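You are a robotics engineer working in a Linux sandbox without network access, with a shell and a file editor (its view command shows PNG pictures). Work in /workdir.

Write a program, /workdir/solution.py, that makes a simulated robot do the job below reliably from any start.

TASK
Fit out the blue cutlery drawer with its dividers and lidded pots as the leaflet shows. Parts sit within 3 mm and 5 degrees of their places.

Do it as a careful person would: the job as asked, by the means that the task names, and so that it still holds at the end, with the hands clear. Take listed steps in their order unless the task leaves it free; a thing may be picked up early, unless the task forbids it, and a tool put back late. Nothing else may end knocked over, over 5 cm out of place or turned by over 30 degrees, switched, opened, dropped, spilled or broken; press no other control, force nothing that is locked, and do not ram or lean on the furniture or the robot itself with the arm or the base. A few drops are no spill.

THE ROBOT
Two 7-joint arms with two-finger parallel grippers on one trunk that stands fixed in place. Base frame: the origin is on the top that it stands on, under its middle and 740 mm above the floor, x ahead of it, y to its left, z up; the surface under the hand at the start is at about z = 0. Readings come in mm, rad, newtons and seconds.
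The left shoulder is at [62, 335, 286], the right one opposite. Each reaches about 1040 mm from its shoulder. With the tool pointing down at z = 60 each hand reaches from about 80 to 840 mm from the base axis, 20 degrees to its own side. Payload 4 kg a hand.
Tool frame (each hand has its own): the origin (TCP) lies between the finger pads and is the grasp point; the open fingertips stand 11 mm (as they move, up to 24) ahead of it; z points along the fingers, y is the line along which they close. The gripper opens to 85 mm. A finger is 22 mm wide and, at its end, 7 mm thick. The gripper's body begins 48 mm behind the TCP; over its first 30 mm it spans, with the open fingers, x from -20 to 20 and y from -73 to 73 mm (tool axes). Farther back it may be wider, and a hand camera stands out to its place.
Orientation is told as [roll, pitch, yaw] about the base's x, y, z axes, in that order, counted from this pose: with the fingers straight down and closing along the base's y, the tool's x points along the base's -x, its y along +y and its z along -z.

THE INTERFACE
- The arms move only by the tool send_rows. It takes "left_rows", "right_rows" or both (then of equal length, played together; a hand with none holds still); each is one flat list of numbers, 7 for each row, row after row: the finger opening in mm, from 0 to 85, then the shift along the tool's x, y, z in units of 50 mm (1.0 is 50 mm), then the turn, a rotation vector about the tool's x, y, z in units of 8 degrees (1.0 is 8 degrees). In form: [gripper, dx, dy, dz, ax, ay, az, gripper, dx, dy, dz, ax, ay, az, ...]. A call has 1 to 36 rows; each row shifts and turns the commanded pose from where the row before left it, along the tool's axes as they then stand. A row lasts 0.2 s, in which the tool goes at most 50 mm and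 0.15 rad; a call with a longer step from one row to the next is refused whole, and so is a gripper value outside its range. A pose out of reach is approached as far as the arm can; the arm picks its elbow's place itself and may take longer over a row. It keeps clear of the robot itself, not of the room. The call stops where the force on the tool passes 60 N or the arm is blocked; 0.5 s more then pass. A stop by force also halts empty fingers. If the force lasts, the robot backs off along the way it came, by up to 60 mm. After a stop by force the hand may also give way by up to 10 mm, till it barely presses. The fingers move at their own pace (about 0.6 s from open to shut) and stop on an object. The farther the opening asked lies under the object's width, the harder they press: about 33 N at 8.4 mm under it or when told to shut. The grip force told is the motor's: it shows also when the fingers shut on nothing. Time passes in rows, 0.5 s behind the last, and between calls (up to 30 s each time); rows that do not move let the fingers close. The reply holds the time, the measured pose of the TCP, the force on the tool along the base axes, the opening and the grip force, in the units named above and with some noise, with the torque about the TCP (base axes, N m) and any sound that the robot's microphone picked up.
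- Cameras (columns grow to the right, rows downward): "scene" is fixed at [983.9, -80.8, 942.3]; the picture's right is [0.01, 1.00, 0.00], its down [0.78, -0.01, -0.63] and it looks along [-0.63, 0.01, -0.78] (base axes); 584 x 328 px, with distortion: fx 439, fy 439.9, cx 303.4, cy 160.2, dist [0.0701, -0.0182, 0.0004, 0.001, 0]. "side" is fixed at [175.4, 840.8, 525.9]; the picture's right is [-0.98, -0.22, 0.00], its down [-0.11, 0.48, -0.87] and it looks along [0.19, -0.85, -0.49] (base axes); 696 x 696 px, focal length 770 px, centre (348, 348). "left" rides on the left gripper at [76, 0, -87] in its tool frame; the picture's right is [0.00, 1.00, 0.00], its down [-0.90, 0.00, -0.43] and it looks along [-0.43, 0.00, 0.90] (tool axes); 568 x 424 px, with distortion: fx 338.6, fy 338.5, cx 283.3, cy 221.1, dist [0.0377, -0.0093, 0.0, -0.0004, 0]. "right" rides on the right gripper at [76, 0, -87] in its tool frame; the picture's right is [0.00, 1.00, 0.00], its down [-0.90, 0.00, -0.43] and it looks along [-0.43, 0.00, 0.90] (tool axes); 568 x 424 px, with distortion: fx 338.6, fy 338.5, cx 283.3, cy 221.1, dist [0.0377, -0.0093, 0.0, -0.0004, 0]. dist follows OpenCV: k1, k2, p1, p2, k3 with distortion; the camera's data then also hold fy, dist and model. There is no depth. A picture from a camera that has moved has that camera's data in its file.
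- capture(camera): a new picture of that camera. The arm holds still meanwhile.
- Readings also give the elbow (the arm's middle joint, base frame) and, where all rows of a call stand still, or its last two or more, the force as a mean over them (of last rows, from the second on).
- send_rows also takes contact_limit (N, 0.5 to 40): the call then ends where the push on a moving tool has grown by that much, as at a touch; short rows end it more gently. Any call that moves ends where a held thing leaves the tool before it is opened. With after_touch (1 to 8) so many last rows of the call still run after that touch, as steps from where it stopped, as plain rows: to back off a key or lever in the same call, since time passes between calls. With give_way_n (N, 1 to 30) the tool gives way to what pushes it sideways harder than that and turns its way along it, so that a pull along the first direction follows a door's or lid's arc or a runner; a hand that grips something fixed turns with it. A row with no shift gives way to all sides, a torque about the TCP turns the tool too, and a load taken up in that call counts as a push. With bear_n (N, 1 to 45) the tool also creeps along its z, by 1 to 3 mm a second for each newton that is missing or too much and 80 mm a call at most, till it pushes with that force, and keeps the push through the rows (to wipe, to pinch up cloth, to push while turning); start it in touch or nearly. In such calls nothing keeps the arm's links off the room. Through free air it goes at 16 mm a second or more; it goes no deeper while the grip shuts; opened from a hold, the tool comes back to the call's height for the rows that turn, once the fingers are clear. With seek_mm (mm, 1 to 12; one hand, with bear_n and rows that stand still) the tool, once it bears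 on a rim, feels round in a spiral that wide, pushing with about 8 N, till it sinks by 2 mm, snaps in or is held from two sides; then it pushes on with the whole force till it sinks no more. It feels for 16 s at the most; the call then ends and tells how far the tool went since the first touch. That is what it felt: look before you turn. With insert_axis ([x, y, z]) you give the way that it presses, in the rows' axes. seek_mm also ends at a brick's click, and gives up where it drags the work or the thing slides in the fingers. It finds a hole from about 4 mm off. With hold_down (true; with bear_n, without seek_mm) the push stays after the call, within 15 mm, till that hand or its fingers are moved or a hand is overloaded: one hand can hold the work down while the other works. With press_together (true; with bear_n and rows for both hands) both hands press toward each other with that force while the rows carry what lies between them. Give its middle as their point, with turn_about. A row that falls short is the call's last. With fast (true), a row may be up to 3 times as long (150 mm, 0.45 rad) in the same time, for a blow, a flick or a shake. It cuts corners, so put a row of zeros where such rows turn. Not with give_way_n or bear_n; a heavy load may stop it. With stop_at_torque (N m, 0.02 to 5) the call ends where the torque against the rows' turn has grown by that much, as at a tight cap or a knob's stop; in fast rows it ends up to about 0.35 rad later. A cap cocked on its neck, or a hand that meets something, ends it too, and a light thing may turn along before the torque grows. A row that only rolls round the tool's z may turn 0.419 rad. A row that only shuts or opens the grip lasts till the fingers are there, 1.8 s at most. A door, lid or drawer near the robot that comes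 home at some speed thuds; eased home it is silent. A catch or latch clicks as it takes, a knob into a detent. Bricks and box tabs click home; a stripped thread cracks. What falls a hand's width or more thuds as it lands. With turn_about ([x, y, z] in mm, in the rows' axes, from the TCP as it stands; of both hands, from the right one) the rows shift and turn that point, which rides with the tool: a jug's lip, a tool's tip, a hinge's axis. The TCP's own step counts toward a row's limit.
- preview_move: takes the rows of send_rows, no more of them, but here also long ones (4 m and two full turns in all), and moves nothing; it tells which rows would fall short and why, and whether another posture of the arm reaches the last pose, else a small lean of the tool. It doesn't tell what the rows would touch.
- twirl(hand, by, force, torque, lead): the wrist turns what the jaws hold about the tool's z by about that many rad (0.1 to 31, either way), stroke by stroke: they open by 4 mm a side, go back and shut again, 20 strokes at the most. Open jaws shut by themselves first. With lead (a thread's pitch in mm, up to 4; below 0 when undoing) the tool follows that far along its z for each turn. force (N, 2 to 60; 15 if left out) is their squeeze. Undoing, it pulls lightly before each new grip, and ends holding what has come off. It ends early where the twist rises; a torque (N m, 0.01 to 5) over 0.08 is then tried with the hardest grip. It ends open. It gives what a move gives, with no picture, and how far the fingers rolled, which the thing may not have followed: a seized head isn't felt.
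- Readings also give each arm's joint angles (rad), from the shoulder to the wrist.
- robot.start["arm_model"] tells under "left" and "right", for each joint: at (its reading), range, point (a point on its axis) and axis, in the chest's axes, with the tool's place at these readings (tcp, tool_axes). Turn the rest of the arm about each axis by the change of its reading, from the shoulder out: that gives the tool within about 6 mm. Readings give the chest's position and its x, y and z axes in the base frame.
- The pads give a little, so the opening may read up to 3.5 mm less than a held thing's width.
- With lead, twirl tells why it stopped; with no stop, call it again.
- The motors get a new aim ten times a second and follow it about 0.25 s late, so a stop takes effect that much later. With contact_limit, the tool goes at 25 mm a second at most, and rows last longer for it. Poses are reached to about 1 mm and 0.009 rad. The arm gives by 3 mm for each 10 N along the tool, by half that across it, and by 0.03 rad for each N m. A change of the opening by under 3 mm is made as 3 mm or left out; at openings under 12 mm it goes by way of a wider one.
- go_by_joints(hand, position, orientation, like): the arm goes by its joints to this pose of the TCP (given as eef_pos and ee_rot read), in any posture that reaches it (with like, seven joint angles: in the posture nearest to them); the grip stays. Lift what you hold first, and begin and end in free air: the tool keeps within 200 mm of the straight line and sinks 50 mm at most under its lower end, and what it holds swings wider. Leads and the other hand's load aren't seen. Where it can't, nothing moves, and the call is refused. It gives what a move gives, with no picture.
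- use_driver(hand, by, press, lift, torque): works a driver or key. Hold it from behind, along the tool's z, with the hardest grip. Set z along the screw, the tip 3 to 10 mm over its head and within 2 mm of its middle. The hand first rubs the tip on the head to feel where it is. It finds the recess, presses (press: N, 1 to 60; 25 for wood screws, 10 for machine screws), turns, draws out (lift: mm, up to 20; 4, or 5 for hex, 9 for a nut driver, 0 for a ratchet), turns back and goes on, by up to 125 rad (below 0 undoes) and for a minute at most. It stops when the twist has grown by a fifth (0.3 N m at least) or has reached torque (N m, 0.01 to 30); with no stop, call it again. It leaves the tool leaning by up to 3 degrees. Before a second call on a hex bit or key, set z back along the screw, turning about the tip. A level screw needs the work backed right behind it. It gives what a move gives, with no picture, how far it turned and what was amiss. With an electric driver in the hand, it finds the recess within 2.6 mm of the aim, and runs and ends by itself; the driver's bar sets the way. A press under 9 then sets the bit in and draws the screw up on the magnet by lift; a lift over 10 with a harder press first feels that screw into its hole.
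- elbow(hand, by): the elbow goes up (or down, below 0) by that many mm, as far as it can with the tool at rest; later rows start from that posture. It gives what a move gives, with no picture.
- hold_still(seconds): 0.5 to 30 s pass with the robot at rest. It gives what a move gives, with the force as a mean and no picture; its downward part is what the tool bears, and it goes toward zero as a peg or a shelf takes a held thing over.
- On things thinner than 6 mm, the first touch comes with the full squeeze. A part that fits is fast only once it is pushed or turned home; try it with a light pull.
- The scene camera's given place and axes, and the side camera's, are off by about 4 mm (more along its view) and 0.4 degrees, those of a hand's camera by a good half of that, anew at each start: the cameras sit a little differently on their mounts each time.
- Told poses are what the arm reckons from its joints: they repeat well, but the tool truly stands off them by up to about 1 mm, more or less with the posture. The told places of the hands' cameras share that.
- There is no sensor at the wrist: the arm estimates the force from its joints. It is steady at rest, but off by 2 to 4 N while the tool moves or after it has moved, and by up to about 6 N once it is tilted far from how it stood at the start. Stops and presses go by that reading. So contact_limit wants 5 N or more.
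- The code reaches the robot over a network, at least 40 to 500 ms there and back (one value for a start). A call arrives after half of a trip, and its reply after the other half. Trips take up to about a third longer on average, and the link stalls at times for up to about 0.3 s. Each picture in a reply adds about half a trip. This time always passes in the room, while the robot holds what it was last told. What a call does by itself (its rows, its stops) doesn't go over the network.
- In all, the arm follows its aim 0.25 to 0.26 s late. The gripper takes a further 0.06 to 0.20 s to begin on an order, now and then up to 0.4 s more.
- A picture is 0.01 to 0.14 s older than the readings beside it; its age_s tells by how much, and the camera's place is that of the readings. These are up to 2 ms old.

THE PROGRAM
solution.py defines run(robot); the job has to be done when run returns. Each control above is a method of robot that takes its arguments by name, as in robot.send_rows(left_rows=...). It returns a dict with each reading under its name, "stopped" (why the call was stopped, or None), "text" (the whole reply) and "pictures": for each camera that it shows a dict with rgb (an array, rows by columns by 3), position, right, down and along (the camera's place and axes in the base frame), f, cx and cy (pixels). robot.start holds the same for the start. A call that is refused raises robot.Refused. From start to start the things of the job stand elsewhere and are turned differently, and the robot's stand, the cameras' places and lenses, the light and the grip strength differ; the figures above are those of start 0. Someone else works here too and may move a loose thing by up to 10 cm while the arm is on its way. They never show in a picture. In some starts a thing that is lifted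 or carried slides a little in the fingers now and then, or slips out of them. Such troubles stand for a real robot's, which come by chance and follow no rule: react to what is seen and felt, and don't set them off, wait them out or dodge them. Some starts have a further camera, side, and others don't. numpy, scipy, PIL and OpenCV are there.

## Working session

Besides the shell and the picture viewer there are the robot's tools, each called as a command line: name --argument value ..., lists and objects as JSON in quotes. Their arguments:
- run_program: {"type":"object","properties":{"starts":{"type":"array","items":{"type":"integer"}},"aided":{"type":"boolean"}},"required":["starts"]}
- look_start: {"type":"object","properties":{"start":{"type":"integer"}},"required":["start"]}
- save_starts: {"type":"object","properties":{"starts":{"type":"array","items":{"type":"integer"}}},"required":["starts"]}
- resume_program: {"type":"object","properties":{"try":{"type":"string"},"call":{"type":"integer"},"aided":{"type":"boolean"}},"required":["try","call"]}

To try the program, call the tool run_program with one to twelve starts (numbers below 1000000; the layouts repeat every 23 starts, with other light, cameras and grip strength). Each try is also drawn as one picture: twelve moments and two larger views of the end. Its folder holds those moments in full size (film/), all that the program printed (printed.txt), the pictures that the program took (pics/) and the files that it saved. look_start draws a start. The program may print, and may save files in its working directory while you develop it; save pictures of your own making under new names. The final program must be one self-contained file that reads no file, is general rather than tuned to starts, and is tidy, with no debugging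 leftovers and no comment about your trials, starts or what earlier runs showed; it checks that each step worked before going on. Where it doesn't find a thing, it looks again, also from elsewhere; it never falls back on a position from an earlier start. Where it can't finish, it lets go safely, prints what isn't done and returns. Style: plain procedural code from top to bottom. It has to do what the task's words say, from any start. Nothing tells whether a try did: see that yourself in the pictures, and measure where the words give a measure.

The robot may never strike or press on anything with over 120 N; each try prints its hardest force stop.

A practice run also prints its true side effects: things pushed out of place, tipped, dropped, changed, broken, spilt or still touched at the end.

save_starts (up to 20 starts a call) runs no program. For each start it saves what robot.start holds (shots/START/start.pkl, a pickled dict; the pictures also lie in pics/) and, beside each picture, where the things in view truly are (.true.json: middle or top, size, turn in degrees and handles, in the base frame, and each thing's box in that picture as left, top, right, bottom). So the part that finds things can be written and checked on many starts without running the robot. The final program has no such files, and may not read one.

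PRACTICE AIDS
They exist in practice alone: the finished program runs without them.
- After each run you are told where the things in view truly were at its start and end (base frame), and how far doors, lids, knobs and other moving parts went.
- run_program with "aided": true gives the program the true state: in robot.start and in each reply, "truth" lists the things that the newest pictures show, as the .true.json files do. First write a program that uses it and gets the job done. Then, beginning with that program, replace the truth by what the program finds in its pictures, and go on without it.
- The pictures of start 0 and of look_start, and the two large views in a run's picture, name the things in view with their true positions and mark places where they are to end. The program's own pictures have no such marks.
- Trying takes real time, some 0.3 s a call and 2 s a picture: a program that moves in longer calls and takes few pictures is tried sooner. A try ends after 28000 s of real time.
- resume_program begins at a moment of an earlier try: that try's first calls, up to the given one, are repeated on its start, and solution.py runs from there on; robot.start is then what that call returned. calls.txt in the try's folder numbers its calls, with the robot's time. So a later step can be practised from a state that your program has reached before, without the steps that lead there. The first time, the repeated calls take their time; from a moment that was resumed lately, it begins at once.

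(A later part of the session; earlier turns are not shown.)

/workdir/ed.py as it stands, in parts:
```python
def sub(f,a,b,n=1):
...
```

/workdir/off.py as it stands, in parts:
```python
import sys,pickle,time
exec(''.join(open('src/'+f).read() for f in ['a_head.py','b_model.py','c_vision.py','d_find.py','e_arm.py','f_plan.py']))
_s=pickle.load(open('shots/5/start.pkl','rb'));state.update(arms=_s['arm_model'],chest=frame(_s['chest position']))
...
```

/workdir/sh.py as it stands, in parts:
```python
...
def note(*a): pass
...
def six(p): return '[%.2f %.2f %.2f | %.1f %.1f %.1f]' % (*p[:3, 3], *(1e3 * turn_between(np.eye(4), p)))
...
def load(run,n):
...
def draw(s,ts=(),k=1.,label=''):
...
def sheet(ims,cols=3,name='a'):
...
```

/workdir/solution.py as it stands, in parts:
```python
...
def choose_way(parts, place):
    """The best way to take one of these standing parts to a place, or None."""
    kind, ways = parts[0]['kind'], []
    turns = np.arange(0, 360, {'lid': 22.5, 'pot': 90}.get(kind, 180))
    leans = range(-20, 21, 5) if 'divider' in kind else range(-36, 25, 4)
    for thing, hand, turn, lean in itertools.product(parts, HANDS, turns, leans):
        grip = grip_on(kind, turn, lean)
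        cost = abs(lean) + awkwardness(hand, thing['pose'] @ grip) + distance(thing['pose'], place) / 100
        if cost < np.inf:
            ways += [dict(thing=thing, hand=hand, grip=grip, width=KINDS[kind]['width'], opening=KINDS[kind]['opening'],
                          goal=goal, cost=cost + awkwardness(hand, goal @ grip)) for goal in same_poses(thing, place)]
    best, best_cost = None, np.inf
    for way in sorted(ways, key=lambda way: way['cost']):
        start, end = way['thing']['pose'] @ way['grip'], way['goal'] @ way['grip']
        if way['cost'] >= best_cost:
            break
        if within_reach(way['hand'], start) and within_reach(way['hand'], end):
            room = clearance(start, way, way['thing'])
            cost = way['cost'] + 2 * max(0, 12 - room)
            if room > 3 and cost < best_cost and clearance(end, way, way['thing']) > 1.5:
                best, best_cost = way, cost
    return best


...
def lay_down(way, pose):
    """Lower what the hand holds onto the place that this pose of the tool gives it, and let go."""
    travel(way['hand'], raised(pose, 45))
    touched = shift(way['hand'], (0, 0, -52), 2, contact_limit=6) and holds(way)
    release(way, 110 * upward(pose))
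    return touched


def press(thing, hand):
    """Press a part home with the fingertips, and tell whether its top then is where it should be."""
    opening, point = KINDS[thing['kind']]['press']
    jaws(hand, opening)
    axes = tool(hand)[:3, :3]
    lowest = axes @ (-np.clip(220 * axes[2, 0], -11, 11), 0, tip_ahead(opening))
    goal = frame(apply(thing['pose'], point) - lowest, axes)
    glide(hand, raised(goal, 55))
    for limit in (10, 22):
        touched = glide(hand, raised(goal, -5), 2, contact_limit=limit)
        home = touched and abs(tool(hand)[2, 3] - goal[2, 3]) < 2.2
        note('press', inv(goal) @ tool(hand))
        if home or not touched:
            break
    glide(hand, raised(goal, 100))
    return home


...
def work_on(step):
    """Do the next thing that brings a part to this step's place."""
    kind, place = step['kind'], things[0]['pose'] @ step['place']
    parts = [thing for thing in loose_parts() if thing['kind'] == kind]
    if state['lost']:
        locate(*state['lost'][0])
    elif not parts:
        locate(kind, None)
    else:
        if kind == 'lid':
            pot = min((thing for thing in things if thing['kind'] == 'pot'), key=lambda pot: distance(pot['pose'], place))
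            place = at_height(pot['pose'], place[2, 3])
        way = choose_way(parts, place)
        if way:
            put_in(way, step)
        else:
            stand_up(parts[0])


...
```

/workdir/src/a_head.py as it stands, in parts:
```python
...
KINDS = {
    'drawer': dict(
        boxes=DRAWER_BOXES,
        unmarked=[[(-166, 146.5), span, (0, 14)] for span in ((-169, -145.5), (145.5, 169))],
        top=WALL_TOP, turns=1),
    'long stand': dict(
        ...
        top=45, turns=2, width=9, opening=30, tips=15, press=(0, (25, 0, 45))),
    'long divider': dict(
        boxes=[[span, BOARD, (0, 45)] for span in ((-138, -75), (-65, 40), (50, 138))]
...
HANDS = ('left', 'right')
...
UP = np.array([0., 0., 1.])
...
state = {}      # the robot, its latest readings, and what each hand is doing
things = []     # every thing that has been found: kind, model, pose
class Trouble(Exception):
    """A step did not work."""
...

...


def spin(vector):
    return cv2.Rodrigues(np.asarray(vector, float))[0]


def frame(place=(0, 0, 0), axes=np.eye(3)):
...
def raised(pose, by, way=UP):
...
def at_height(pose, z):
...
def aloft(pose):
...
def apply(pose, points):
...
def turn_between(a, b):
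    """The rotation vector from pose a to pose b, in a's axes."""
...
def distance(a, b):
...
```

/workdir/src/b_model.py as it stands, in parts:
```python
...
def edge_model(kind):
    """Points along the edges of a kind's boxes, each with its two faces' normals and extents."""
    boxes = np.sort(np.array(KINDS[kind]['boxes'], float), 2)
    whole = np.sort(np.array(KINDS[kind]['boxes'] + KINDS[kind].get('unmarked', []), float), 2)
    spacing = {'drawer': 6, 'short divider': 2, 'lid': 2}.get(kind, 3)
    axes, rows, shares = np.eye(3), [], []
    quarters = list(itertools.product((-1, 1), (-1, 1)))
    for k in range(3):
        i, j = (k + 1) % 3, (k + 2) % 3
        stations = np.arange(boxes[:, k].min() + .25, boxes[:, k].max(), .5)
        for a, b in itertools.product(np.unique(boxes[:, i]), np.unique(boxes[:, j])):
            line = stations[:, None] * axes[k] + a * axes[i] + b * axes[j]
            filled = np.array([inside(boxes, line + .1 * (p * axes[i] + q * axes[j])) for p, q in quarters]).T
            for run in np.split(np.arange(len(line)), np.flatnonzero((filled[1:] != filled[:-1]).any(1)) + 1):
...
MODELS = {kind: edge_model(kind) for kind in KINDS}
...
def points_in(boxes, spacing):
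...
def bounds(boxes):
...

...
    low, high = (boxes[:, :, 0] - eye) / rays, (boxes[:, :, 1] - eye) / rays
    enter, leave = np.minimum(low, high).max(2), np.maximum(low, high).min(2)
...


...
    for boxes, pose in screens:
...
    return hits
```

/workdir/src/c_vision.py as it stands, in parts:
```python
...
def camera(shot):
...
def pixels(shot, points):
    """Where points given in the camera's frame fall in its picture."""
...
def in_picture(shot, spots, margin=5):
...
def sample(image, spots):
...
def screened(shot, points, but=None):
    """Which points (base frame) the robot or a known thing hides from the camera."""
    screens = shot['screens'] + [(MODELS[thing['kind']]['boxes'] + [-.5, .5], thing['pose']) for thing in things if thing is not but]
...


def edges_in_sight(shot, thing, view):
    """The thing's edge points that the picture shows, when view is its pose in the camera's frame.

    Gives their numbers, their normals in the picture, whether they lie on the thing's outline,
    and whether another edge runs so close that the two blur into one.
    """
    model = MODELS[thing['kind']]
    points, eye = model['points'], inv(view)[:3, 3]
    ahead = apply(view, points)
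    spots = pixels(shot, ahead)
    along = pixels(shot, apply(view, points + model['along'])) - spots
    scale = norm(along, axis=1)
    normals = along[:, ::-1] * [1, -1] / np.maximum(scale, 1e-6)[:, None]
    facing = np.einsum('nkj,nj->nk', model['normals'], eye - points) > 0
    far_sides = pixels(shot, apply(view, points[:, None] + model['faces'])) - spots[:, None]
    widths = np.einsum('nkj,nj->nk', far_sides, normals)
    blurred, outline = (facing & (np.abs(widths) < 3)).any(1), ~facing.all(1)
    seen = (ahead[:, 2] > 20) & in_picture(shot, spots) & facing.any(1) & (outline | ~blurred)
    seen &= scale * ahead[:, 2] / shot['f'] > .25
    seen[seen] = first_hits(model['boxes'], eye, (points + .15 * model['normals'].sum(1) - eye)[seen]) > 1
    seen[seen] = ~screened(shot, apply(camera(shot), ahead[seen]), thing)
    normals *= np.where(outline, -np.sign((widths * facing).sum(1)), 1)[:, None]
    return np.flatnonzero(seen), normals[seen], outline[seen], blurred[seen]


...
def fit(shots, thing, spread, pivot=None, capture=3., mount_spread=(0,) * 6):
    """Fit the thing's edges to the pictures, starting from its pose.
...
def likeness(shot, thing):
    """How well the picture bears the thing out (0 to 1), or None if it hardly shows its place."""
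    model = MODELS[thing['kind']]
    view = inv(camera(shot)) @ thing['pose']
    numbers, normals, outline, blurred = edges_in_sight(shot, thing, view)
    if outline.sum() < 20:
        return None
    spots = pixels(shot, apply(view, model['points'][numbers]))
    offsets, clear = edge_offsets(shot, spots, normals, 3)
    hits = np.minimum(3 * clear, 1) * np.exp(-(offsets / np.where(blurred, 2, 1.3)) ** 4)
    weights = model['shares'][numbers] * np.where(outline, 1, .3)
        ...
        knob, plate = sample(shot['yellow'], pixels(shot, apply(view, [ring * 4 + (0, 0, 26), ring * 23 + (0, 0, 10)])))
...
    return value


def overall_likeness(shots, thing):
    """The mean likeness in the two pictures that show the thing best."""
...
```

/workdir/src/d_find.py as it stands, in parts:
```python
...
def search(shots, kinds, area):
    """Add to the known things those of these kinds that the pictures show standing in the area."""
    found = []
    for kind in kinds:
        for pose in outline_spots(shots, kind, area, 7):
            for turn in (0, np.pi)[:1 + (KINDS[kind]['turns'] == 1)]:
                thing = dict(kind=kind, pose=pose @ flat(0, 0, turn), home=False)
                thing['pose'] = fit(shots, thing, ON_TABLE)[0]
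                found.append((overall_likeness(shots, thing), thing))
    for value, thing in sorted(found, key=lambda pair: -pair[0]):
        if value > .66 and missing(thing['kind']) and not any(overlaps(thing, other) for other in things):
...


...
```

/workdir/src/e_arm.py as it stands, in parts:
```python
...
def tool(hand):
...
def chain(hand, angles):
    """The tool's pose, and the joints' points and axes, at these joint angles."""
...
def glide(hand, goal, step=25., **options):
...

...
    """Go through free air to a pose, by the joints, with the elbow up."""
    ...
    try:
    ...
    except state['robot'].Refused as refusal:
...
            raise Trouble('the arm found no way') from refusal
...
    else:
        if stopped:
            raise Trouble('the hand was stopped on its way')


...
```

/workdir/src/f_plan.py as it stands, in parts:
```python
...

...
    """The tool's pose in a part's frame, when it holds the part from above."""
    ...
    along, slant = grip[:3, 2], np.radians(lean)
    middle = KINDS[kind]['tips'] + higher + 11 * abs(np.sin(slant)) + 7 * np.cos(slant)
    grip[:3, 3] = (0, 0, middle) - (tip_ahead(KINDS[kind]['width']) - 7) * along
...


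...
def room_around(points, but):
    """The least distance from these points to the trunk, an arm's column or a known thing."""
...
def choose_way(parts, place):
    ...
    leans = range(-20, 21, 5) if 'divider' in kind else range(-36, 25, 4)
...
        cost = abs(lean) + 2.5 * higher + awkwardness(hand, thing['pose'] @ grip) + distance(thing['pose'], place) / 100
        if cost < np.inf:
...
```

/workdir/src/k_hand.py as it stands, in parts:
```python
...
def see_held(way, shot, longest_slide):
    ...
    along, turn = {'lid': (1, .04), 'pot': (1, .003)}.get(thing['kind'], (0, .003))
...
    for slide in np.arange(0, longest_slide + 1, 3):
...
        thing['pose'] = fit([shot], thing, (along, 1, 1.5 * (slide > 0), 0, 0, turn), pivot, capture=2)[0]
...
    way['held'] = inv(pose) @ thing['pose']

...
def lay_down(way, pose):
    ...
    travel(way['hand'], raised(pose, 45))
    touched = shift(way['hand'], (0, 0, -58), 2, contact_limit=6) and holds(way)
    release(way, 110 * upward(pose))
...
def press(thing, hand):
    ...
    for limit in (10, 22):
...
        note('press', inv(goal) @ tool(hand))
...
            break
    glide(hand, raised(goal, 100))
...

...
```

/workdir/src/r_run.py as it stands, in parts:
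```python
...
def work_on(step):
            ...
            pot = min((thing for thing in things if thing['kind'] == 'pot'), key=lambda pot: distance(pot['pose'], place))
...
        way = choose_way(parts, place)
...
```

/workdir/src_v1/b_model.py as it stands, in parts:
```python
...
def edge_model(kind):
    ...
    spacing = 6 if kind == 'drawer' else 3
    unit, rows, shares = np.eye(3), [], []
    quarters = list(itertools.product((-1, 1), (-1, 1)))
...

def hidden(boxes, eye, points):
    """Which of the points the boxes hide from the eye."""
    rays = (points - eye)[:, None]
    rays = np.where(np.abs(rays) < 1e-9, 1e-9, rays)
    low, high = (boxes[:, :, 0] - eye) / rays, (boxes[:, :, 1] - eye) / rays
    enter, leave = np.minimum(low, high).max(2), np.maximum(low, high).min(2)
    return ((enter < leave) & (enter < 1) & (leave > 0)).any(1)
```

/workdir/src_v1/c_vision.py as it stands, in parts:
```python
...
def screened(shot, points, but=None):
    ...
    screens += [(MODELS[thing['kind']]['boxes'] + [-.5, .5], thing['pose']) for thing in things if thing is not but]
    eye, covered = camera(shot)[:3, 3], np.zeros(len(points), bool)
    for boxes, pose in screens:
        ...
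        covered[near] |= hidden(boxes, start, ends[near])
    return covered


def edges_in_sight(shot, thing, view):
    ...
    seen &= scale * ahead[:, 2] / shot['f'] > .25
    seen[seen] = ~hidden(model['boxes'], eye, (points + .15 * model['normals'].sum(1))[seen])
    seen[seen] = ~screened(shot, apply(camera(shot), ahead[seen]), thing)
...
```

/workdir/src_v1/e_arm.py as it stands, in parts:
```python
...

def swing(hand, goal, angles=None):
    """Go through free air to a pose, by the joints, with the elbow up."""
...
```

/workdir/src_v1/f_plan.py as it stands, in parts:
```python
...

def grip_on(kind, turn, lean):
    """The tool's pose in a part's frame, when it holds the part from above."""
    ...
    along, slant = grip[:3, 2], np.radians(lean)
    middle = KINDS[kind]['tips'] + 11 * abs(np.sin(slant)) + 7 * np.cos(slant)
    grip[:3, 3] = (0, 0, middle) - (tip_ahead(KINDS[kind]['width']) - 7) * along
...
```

```bash
cd /workdir; python - <<'E'
from ed import sub
sub('e_arm.py',"def swing(hand, goal, angles=None):","def swing(hand, goal, angles=None, splits=2):")
sub('e_arm.py',"""        raise Trouble('the arm found no way') from refusal
    if stopped:
        raise Trouble('the hand was stopped on its way')
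""","""        if not splits:
            raise Trouble('the arm found no way') from refusal
        halfway = (angles + state['readings'][hand + '_joint angles']) / 2
        swing(hand, aloft(chain(hand, halfway)[0]), halfway, splits - 1)
        swing(hand, goal, angles, splits - 1)
    else:
        if stopped:
            raise Trouble('the hand was stopped on its way')
""")
sub('k_hand.py',"""        touched = glide(hand, raised(goal, -5), 2, contact_limit=limit)
        home = touched and abs(tool(hand)[2, 3] - goal[2, 3]) < 2.2
        note('press', inv(goal) @ tool(hand))
        if home or not touched:
            break
    glide(hand, raised(goal, 100))
    return home""","""        glide(hand, raised(goal, -10), 2, contact_limit=limit)
        too_high = tool(hand)[2, 3] - goal[2, 3]
        note('press', inv(goal) @ tool(hand))
        if too_high < 1.5:
            break
    glide(hand, raised(goal, 100))
    return -2.5 < too_high < 2""")
sub('k_hand.py',"(0, 0, -52), 2,","(0, 0, -58), 2,")
sub('k_hand.py',"""    found = []
    for slide in np.arange(0, longest_slide + 1, 3):
        thing['pose'] = raised(pose @ way['held'], way['slid'] - slide, up)
        thing['pose'] = fit([shot], thing, (along, 1, 1.5 * (slide > 0), 0, 0, turn), pivot, capture=2)[0]
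        found.append(((likeness(shot, thing) or 0) - .06 * (slide > 0), thing['pose']))
    thing['pose'] = max(found, key=lambda pair: pair[0])[1]
    way['slid'] += (pose @ way['held'] - thing['pose'])[:3, 3] @ up
""","""    as_taken, found = raised(pose @ way['held'], way['slid'], up), []
    for slide in np.arange(0, longest_slide + 1, 3):
        thing['pose'] = raised(as_taken, -slide, up)
        thing['pose'] = fit([shot], thing, (along, 1, 1.5 * (slide > 0), 0, 0, turn), pivot, capture=2)[0]
        slid = (as_taken - thing['pose'])[:3, 3] @ up
        if slide == 0 or slid > 2:
            found.append(((likeness(shot, thing) or 0) - .06 * (slide > 0), slid, thing['pose']))
    _, way['slid'], thing['pose'] = max(found, key=lambda entry: entry[0])
""")
sub('r_run.py',"place = at_height(pot['pose'], place[2, 3])","place[:2, 3] = (place + pot['pose'])[:2, 3] / 2")
sub('f_plan.py',"def grip_on(kind, turn, lean):","def grip_on(kind, turn, lean, higher):")
sub('f_plan.py',"middle = KINDS[kind]['tips'] + 11","middle = KINDS[kind]['tips'] + higher + 11")
sub('f_plan.py',"""    for thing, hand, turn, lean in itertools.product(parts, HANDS, turns, leans):
        grip = grip_on(kind, turn, lean)
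        cost = abs(lean) + awk""","""    heights = (0, 6, 12) if 'divider' in kind else (0,)
    for thing, hand, turn, lean, higher in itertools.product(parts, HANDS, turns, leans, heights):
        grip = grip_on(kind, turn, lean, higher)
        cost = abs(lean) + 2.5 * higher + awk""")
sub('b_model.py','''def hidden(boxes, eye, points):
    """Which of the points the boxes hide from the eye."""
    rays = (points - eye)[:, None]
    rays = np.where(np.abs(rays) < 1e-9, 1e-9, rays)
    low, high = (boxes[:, :, 0] - eye) / rays, (boxes[:, :, 1] - eye) / rays
    enter, leave = np.minimum(low, high).max(2), np.maximum(low, high).min(2)
    return ((enter < leave) & (enter < 1) & (leave > 0)).any(1)
''','''def first_hits(boxes, eye, rays):
    """After how many of its own lengths each ray from the eye meets one of the boxes."""
    rays = np.where(np.abs(rays) < 1e-9, 1e-9, rays)[:, None]
    low, high = (boxes[:, :, 0] - eye) / rays, (boxes[:, :, 1] - eye) / rays
    enter, leave = np.minimum(low, high).max(2), np.maximum(low, high).min(2)
    return np.where((enter < leave) & (leave > 0), enter, np.inf).min(1)


def hits_on(screens, eye, rays):
    """The same for boxes that each come with a pose, and with an eye and rays in the base frame."""
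    hits = np.full(len(rays), np.inf)
    for boxes, pose in screens:
        start, ways = apply(inv(pose), eye), rays @ pose[:3, :3]
        near = first_hits(bounds(boxes), start, ways) < hits
        hits[near] = np.minimum(hits[near], first_hits(boxes, start, ways[near]))
    return hits
''')
s=open('src/c_vision.py').read()
a=s.index("    eye, covered = camera(shot)[:3, 3], np.zeros(len(points), bool)");b=s.index("    return covered\n")+len("    return covered\n")
sub('c_vision.py',s[a:b],"    eye = camera(shot)[:3, 3]\n    return hits_on(screens, eye, points - eye) < 1\n")
sub('c_vision.py',"~hidden(model['boxes'], eye, (points + .15 * model['normals'].sum(1))[seen])","first_hits(model['boxes'], eye, (points + .15 * model['normals'].sum(1) - eye)[seen]) > 1")
sub('c_vision.py',"""        value *= np.clip(.7 + 15 * (knob.mean() - np.median(plate)), .6, 1)
""","""        value *= np.clip(.7 + 15 * (knob.mean() - np.median(plate)), .6, 1) if inv(view)[2, 3] > 26 else .85
""")
E
cat > src/d_hunt.py <<'E'
# ------------------------------------------------------------------ finding a part that has fallen
# It may lie in any pose. Many poses are tried against the edges that no known thing accounts
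# for, and the best are varied and tried again until they fit.

DIRECTIONS = 12


def strange_edges(shot):
    """The edges by wood that no known thing accounts for, in the picture with its distortion undone.

    Gives them as rays, the distance to the nearest of each direction, and how deep each pixel can see.
    """
    height, width = shot['warmth'].shape
    centre, eye = np.array([shot['cx'], shot['cy']]), camera(shot)
    rays = np.dstack([(np.mgrid[:width, :height].T - centre) / shot['f'], np.ones((height, width))])
    spots = pixels(shot, 100 * rays)
    image = cv2.GaussianBlur(sample(shot['image'], spots), (0, 0), 1.)
    dx, dy = cv2.Sobel(image, cv2.CV_32F, 1, 0), cv2.Sobel(image, cv2.CV_32F, 0, 1)
    angle = np.arctan2(2 * (dx * dy).sum(2), (dx * dx - dy * dy).sum(2)) / 2
    strength = np.sqrt((dx * dx + dy * dy).sum(2))
    edges = cv2.Canny(np.int16(strength * np.cos(angle)), np.int16(strength * np.sin(angle)), 20, 40, L2gradient=True) > 0
    edges &= cv2.dilate(sample(shot['warmth'], spots), np.ones((7, 7), np.uint8)) > .025

    def depth_of(screens):
        coarse = rays[::2, ::2]
        hits = hits_on(screens, eye[:3, 3], coarse.reshape(-1, 3) @ eye[:3, :3].T).reshape(coarse.shape[:2])
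        return np.float32(hits.repeat(2, 0).repeat(2, 1)[:height, :width])

    known = cv2.dilate(np.uint8((depth_of(shot['screens']) < np.inf) | ~in_picture(shot, spots)), np.ones((7, 7), np.uint8))
    for thing in things:
        model, view = MODELS[thing['kind']], inv(eye) @ thing['pose']
        numbers = edges_in_sight(shot, thing, view)[0]
        ends = apply(view, model['points'][numbers, None] + model['along'][numbers, None] * [[-2.5], [2.5]])
        cv2.polylines(known, list(np.int32(np.rint(centre + shot['f'] * ends[..., :2] / ends[..., 2:]))), False, 1, 3)
    edges &= known == 0
    depth = depth_of([(MODELS[thing['kind']]['boxes'], thing['pose']) for thing in things]) * 1.01
    nearness = [cv2.distanceTransform(np.uint8(~edges | (np.abs(np.sin(angle - k * np.pi / DIRECTIONS)) > .3)), cv2.DIST_L2, 3)
                for k in range(DIRECTIONS)]
    along = np.stack([-np.sin(angle[edges]), np.cos(angle[edges]), 0 * angle[edges]], 1)
    return dict(eye=eye, f=shot['f'], centre=centre, distances=np.minimum(nearness, 50), depth=np.where(known, 0, depth),
                rays=rays[edges] @ eye[:3, :3].T, planes=np.cross(rays[edges], along) @ eye[:3, :3].T)


def support(maps, kind, poses, blur, every=1):
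    """For each pose, how many pixels of its edges the strange edges bear out, less a share of all that should show."""
    model, total = MODELS[kind], np.zeros(len(poses))
    points, along, normals = (np.float32(model[name][::every]) for name in ('points', 'along', 'normals'))
    for found in maps:
        views = np.float32(inv(found['eye']) @ poses)
        axes, places = views[:, :3, :3].transpose(1, 0, 2), views[:, :3, 3].T
        (x, y, z), (ax, ay, az) = axes @ points.T + places[..., None], axes @ along.T
        z = np.maximum(z, 20)
        x, y = x / z, y / z
        eyes = -np.einsum('inj,in->nj', axes, places)
        first, second = (eyes @ normals[:, k].T > (points * normals[:, k]).sum(1) for k in (0, 1))
        height, width = found['depth'].shape
        column = np.int32(np.clip(found['centre'][0] + .5 + found['f'] * x, 0, width - 1))
        row = np.int32(np.clip(found['centre'][1] + .5 + found['f'] * y, 0, height - 1))
        ax, ay = ax - x * az, ay - y * az
        direction = np.int32(np.arctan2(-ax, ay) * DIRECTIONS / np.pi + 2 * DIRECTIONS + .5) % DIRECTIONS
        weights = ((first ^ second) + .4 * (first & second)) * (z < found['depth'][row, column]) * np.hypot(ax, ay)
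        total += (weights * (np.exp(-(found['distances'][direction, row, column] / blur) ** 2) - .3)).sum(1)
    return total * every


def guesses(maps, kind, near, radius, count, dice):
    """Poses that each lay one edge of the part, mostly a level one, along a strange edge."""
    model = MODELS[kind]
    eyes = np.vstack([np.tile(found['eye'][:3, 3], (len(found['rays']), 1)) for found in maps])
    rays, planes = (np.vstack([found[name] for found in maps]) for name in ('rays', 'planes'))
    close = np.flatnonzero(norm(eyes + rays * (near[2] - eyes[:, 2:]) / rays[:, 2:] - near, axis=1) < radius)
    if len(close) < 30:
        return np.zeros((0, 4, 4))
    pick, point = dice.choice(close, count), dice.integers(len(model['points']), size=count)
    places = eyes[pick] + rays[pick] * (dice.uniform(5, 90, (count, 1)) - eyes[pick, 2:]) / rays[pick, 2:]
    planes = unit(planes[pick])
    level = unit(np.cross(planes, UP))
    slope = dice.normal(size=(count, 1)) * dice.choice((.01, .15, .6), (count, 1))
    line = (level * np.cos(slope) + np.cross(planes, level) * np.sin(slope)) * dice.choice((-1, 1), (count, 1))
    across = unit(np.cross(UP, line))
    roll = dice.integers(4, size=(count, 1)) * np.pi / 2 + dice.normal(size=(count, 1)) * dice.choice((.01, .2, .8), (count, 1))
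    across = across * np.cos(roll) + np.cross(line, across) * np.sin(roll)
    own = model['along'][point], model['normals'][point, 0]
    poses = np.tile(np.eye(4), (count, 1, 1))
    poses[:, :3, :3] = np.stack([line, across, np.cross(line, across)], 2) @ np.stack([*own, np.cross(*own)], 1)
    poses[:, :3, 3] = places - np.einsum('nij,nj->ni', poses[:, :3, :3], model['points'][point])
    lowest = (poses[:, 2, :3] @ model['points'][::7].T).min(1) + poses[:, 2, 3]
    return poses[(lowest > -4) & (lowest < 80)]


def middle_of(kind):
    points = MODELS[kind]['points']
    return (points.min(0) + points.max(0)) / 2


def hunt(maps, kind, near, radius):
    """The poses, best first, in which a part of this kind best explains the strange edges round a point."""
    dice, middle = np.random.default_rng(len(state['failed'])), frame(middle_of(kind))
    size, points = np.ptp(MODELS[kind]['points'], axis=0), len(MODELS[kind]['points'])
    levers = np.hypot(np.roll(size, 1), np.roll(size, 2)) / 2
    poses = guesses(maps, kind, near, radius, 150000, dice)
    if not len(poses):
        return []
    scores = np.concatenate([support(maps, kind, batch, 5, points // 45) for batch in np.array_split(poses, 50)])
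    for keep, blur in ((400, 5), (250, 4), (120, 3), (60, 2), (30, 1.5)):
        poses = poses[np.argsort(-scores)[:keep]]
        for _ in range(6):
            steps = dice.normal(size=(12 * len(poses), 6)) * dice.choice((0, .3, 1, 3), (12 * len(poses), 6)) * blur / 2
            steps[::12] = 0
            changes = np.tile(np.eye(4), (len(steps), 1, 1))
            changes[:, :3, :3], changes[:, :3, 3] = Rotation.from_rotvec(steps[:, 3:] / levers).as_matrix(), steps[:, :3]
            varied = poses.repeat(12, 0) @ middle @ changes @ inv(middle)
            scores = support(maps, kind, varied, blur, points // 90).reshape(-1, 12)
            poses, scores = varied[12 * np.arange(len(poses)) + scores.argmax(1)], scores.max(1)
    distinct = []
    for pose in poses[np.argsort(-scores)]:
        if all(distance(pose @ middle, other @ middle) > 5 or norm(turn_between(pose, other)) > .25 for other in distinct):
            distinct.append(pose)
    return distinct[:6]


def look_alikes(kind, pose):
    """The poses in which a part fills about the same space as in this one."""
    middle, quarter = frame(middle_of(kind)), np.pi / 2
    turns = [(0, 0, 0), (np.pi, 0, 0)]
    if kind == 'long divider':
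        turns += [(0, np.pi, 0), (0, 0, np.pi)]
    if kind == 'pot':
        turns += [(quarter, 0, 0), (-quarter, 0, 0), (0, quarter, 0), (0, -quarter, 0)]
    return [pose @ middle @ frame(axes=spin(turn)) @ inv(middle) for turn in turns]


def sunk(thing):
    """How deep the thing would stand in the table or in another thing."""
    points = apply(thing['pose'], points_in(MODELS[thing['kind']]['boxes'], 5))
    return max(0, -points[:, 2].min(), -room_around(points, thing))


def best_fit(shots, maps, kind, poses):
    """Fit a part to the pictures from each of the poses, and give the one that they bear out best."""
    found = []
    for pose in poses:
        thing = dict(kind=kind, pose=pose, home=False)
        thing['pose'] = fit(shots, thing, (3, 3, 3, .06, .06, .06), pose @ frame(middle_of(kind)))[0]
        values = [value for value in (likeness(shot, thing) for shot in shots) if value is not None] or [0]
        merit = max(support(maps, kind, thing['pose'][None], 2)[0], 0) ** .5 * np.mean(values)
        found.append((merit / (1 + (max(0, sunk(thing) - 2) / 5) ** 2), thing))
    return max(found, key=lambda pair: pair[0], default=(0, None))[::-1]


E
python - <<'E'
from ed import sub
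sub('a_head.py','def spin(vector):','''def unit(vectors):
    return vectors / np.maximum(norm(vectors, axis=-1, keepdims=True), 1e-9)


def spin(vector):''')
sub('b_model.py',"unit, rows, shares = np.eye(3)","axes, rows, shares = np.eye(3)")
sub('b_model.py',"unit[","axes[",0)
E
cat > t16.py <<'E'
from sh import *
CASES=[('013_start0',(391,394),'lid',(374,-152)),('013_start6',(197,200),'long divider',(358,354)),('013_start9',(198,201),'long divider',(360,252)),('013_start10',(97,100),'cross divider',(298,-24)),('013_start11',(228,231),'short divider',(346,-368)),('013_start2',(296,299),'pot',(472,-465))]
ims=[]
for run,ns,kind,near in CASES:
    shots=[load(run,n) for n in ns]
    c=[t for t in things if t['kind']==kind and not t['home']];lost=min(c,key=lambda t:distance(t['pose'],state['way']['goal'])*0+norm(t['pose'][:2,3]-near)) 
    first=load(run,73);st=[dict(kind='short stand' if 'short' in t['kind'] else 'long stand',pose=t['pose'],home=False) for t in things if 'divider' in t['kind']]
    load(run,79);st=[dict(kind='short stand' if 'short' in t['kind'] else 'long stand',pose=t['pose'],home=False) for t in things if 'divider' in t['kind']]
    shots=[load(run,n) for n in ns];c=[t for t in things if t['kind']==kind and not t['home']];lost=min(c,key=lambda t:norm(t['pose'][:2,3]-near))
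    things[:]=[t for t in things if t is not lost]+st
    t0=time.time();maps=[strange_edges(s) for s in shots];t1=time.time()
    P=hunt(maps,kind,np.array([*near,25.]),250);t2=time.time()
    th,m=best_fit(shots,maps,kind,[q for p in P for q in look_alikes(kind,p)]);t3=time.time()
    print(run,kind,'%.1f %.1f %.1fs'%(t1-t0,t2-t1,t3-t2),support(maps,kind,np.array(P),1.5).round(0),six(th['pose']@frame(middle_of(kind))),'up',th['pose'][:3,2],'merit %.1f like %.2f sunk %.1f'%(m,overall_likeness(shots,th),sunk(th)))
    for s,mp in zip(shots,maps):
        im=draw(s,[th],1,run);im[mp['distances'].min(0)==0]=(0,0,255);ims.append(im)
sheet(ims,4)
E
python t16.py
```

```text
013_start0 lid 0.5 0.9 0.4s [79. 75. 76. 74. 71. 68.] [400.56 -147.71 32.27 | -7.6 2745.7 1493.2] up [ 0.01  0.84 -0.54] merit 4.8 like 0.56 sunk 1.5
013_start6 long divider 0.4 0.9 1.1s [236. 228. 227. 205. 222. 200.] [359.91 353.79 19.53 | -10.4 9.4 -3.7] up [0.01 0.01 1.  ] merit 12.2 like 0.93 sunk 4.3
013_start9 long divider 0.4 0.8 0.9s [308. 280. 246. 235. 235.] [350.99 289.59 15.44 | -1564.6 -123.0 125.2] up [-0.16  0.99  0.  ] merit 17.8 like 0.95 sunk 2.0
013_start10 cross divider 0.5 0.8 0.5s [303. 300. 267. 243. 250.] [275.23 -30.05 40.56 | 1415.8 -1008.2 -1253.0] up [-0.99 -0.13 -0.01] merit 17.8 like 0.97 sunk 0.0
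013_start11 short divider 0.5 0.9 0.3s [160. 160. 162. 158. 160. 159.] [451.49 -346.89 4.47 | 1033.2 1498.1 1588.3] up [0.9  0.43 0.01] merit 12.5 like 0.99 sunk 2.7
013_start2 pot 0.4 0.8 1.1s [192. 174. 170. 169. 168. 166.] [544.31 -445.39 31.27 | 3114.0 230.6 17.1] up [ 0.01 -0.02 -1.  ] merit 13.4 like 1.00 sunk 1.6
```

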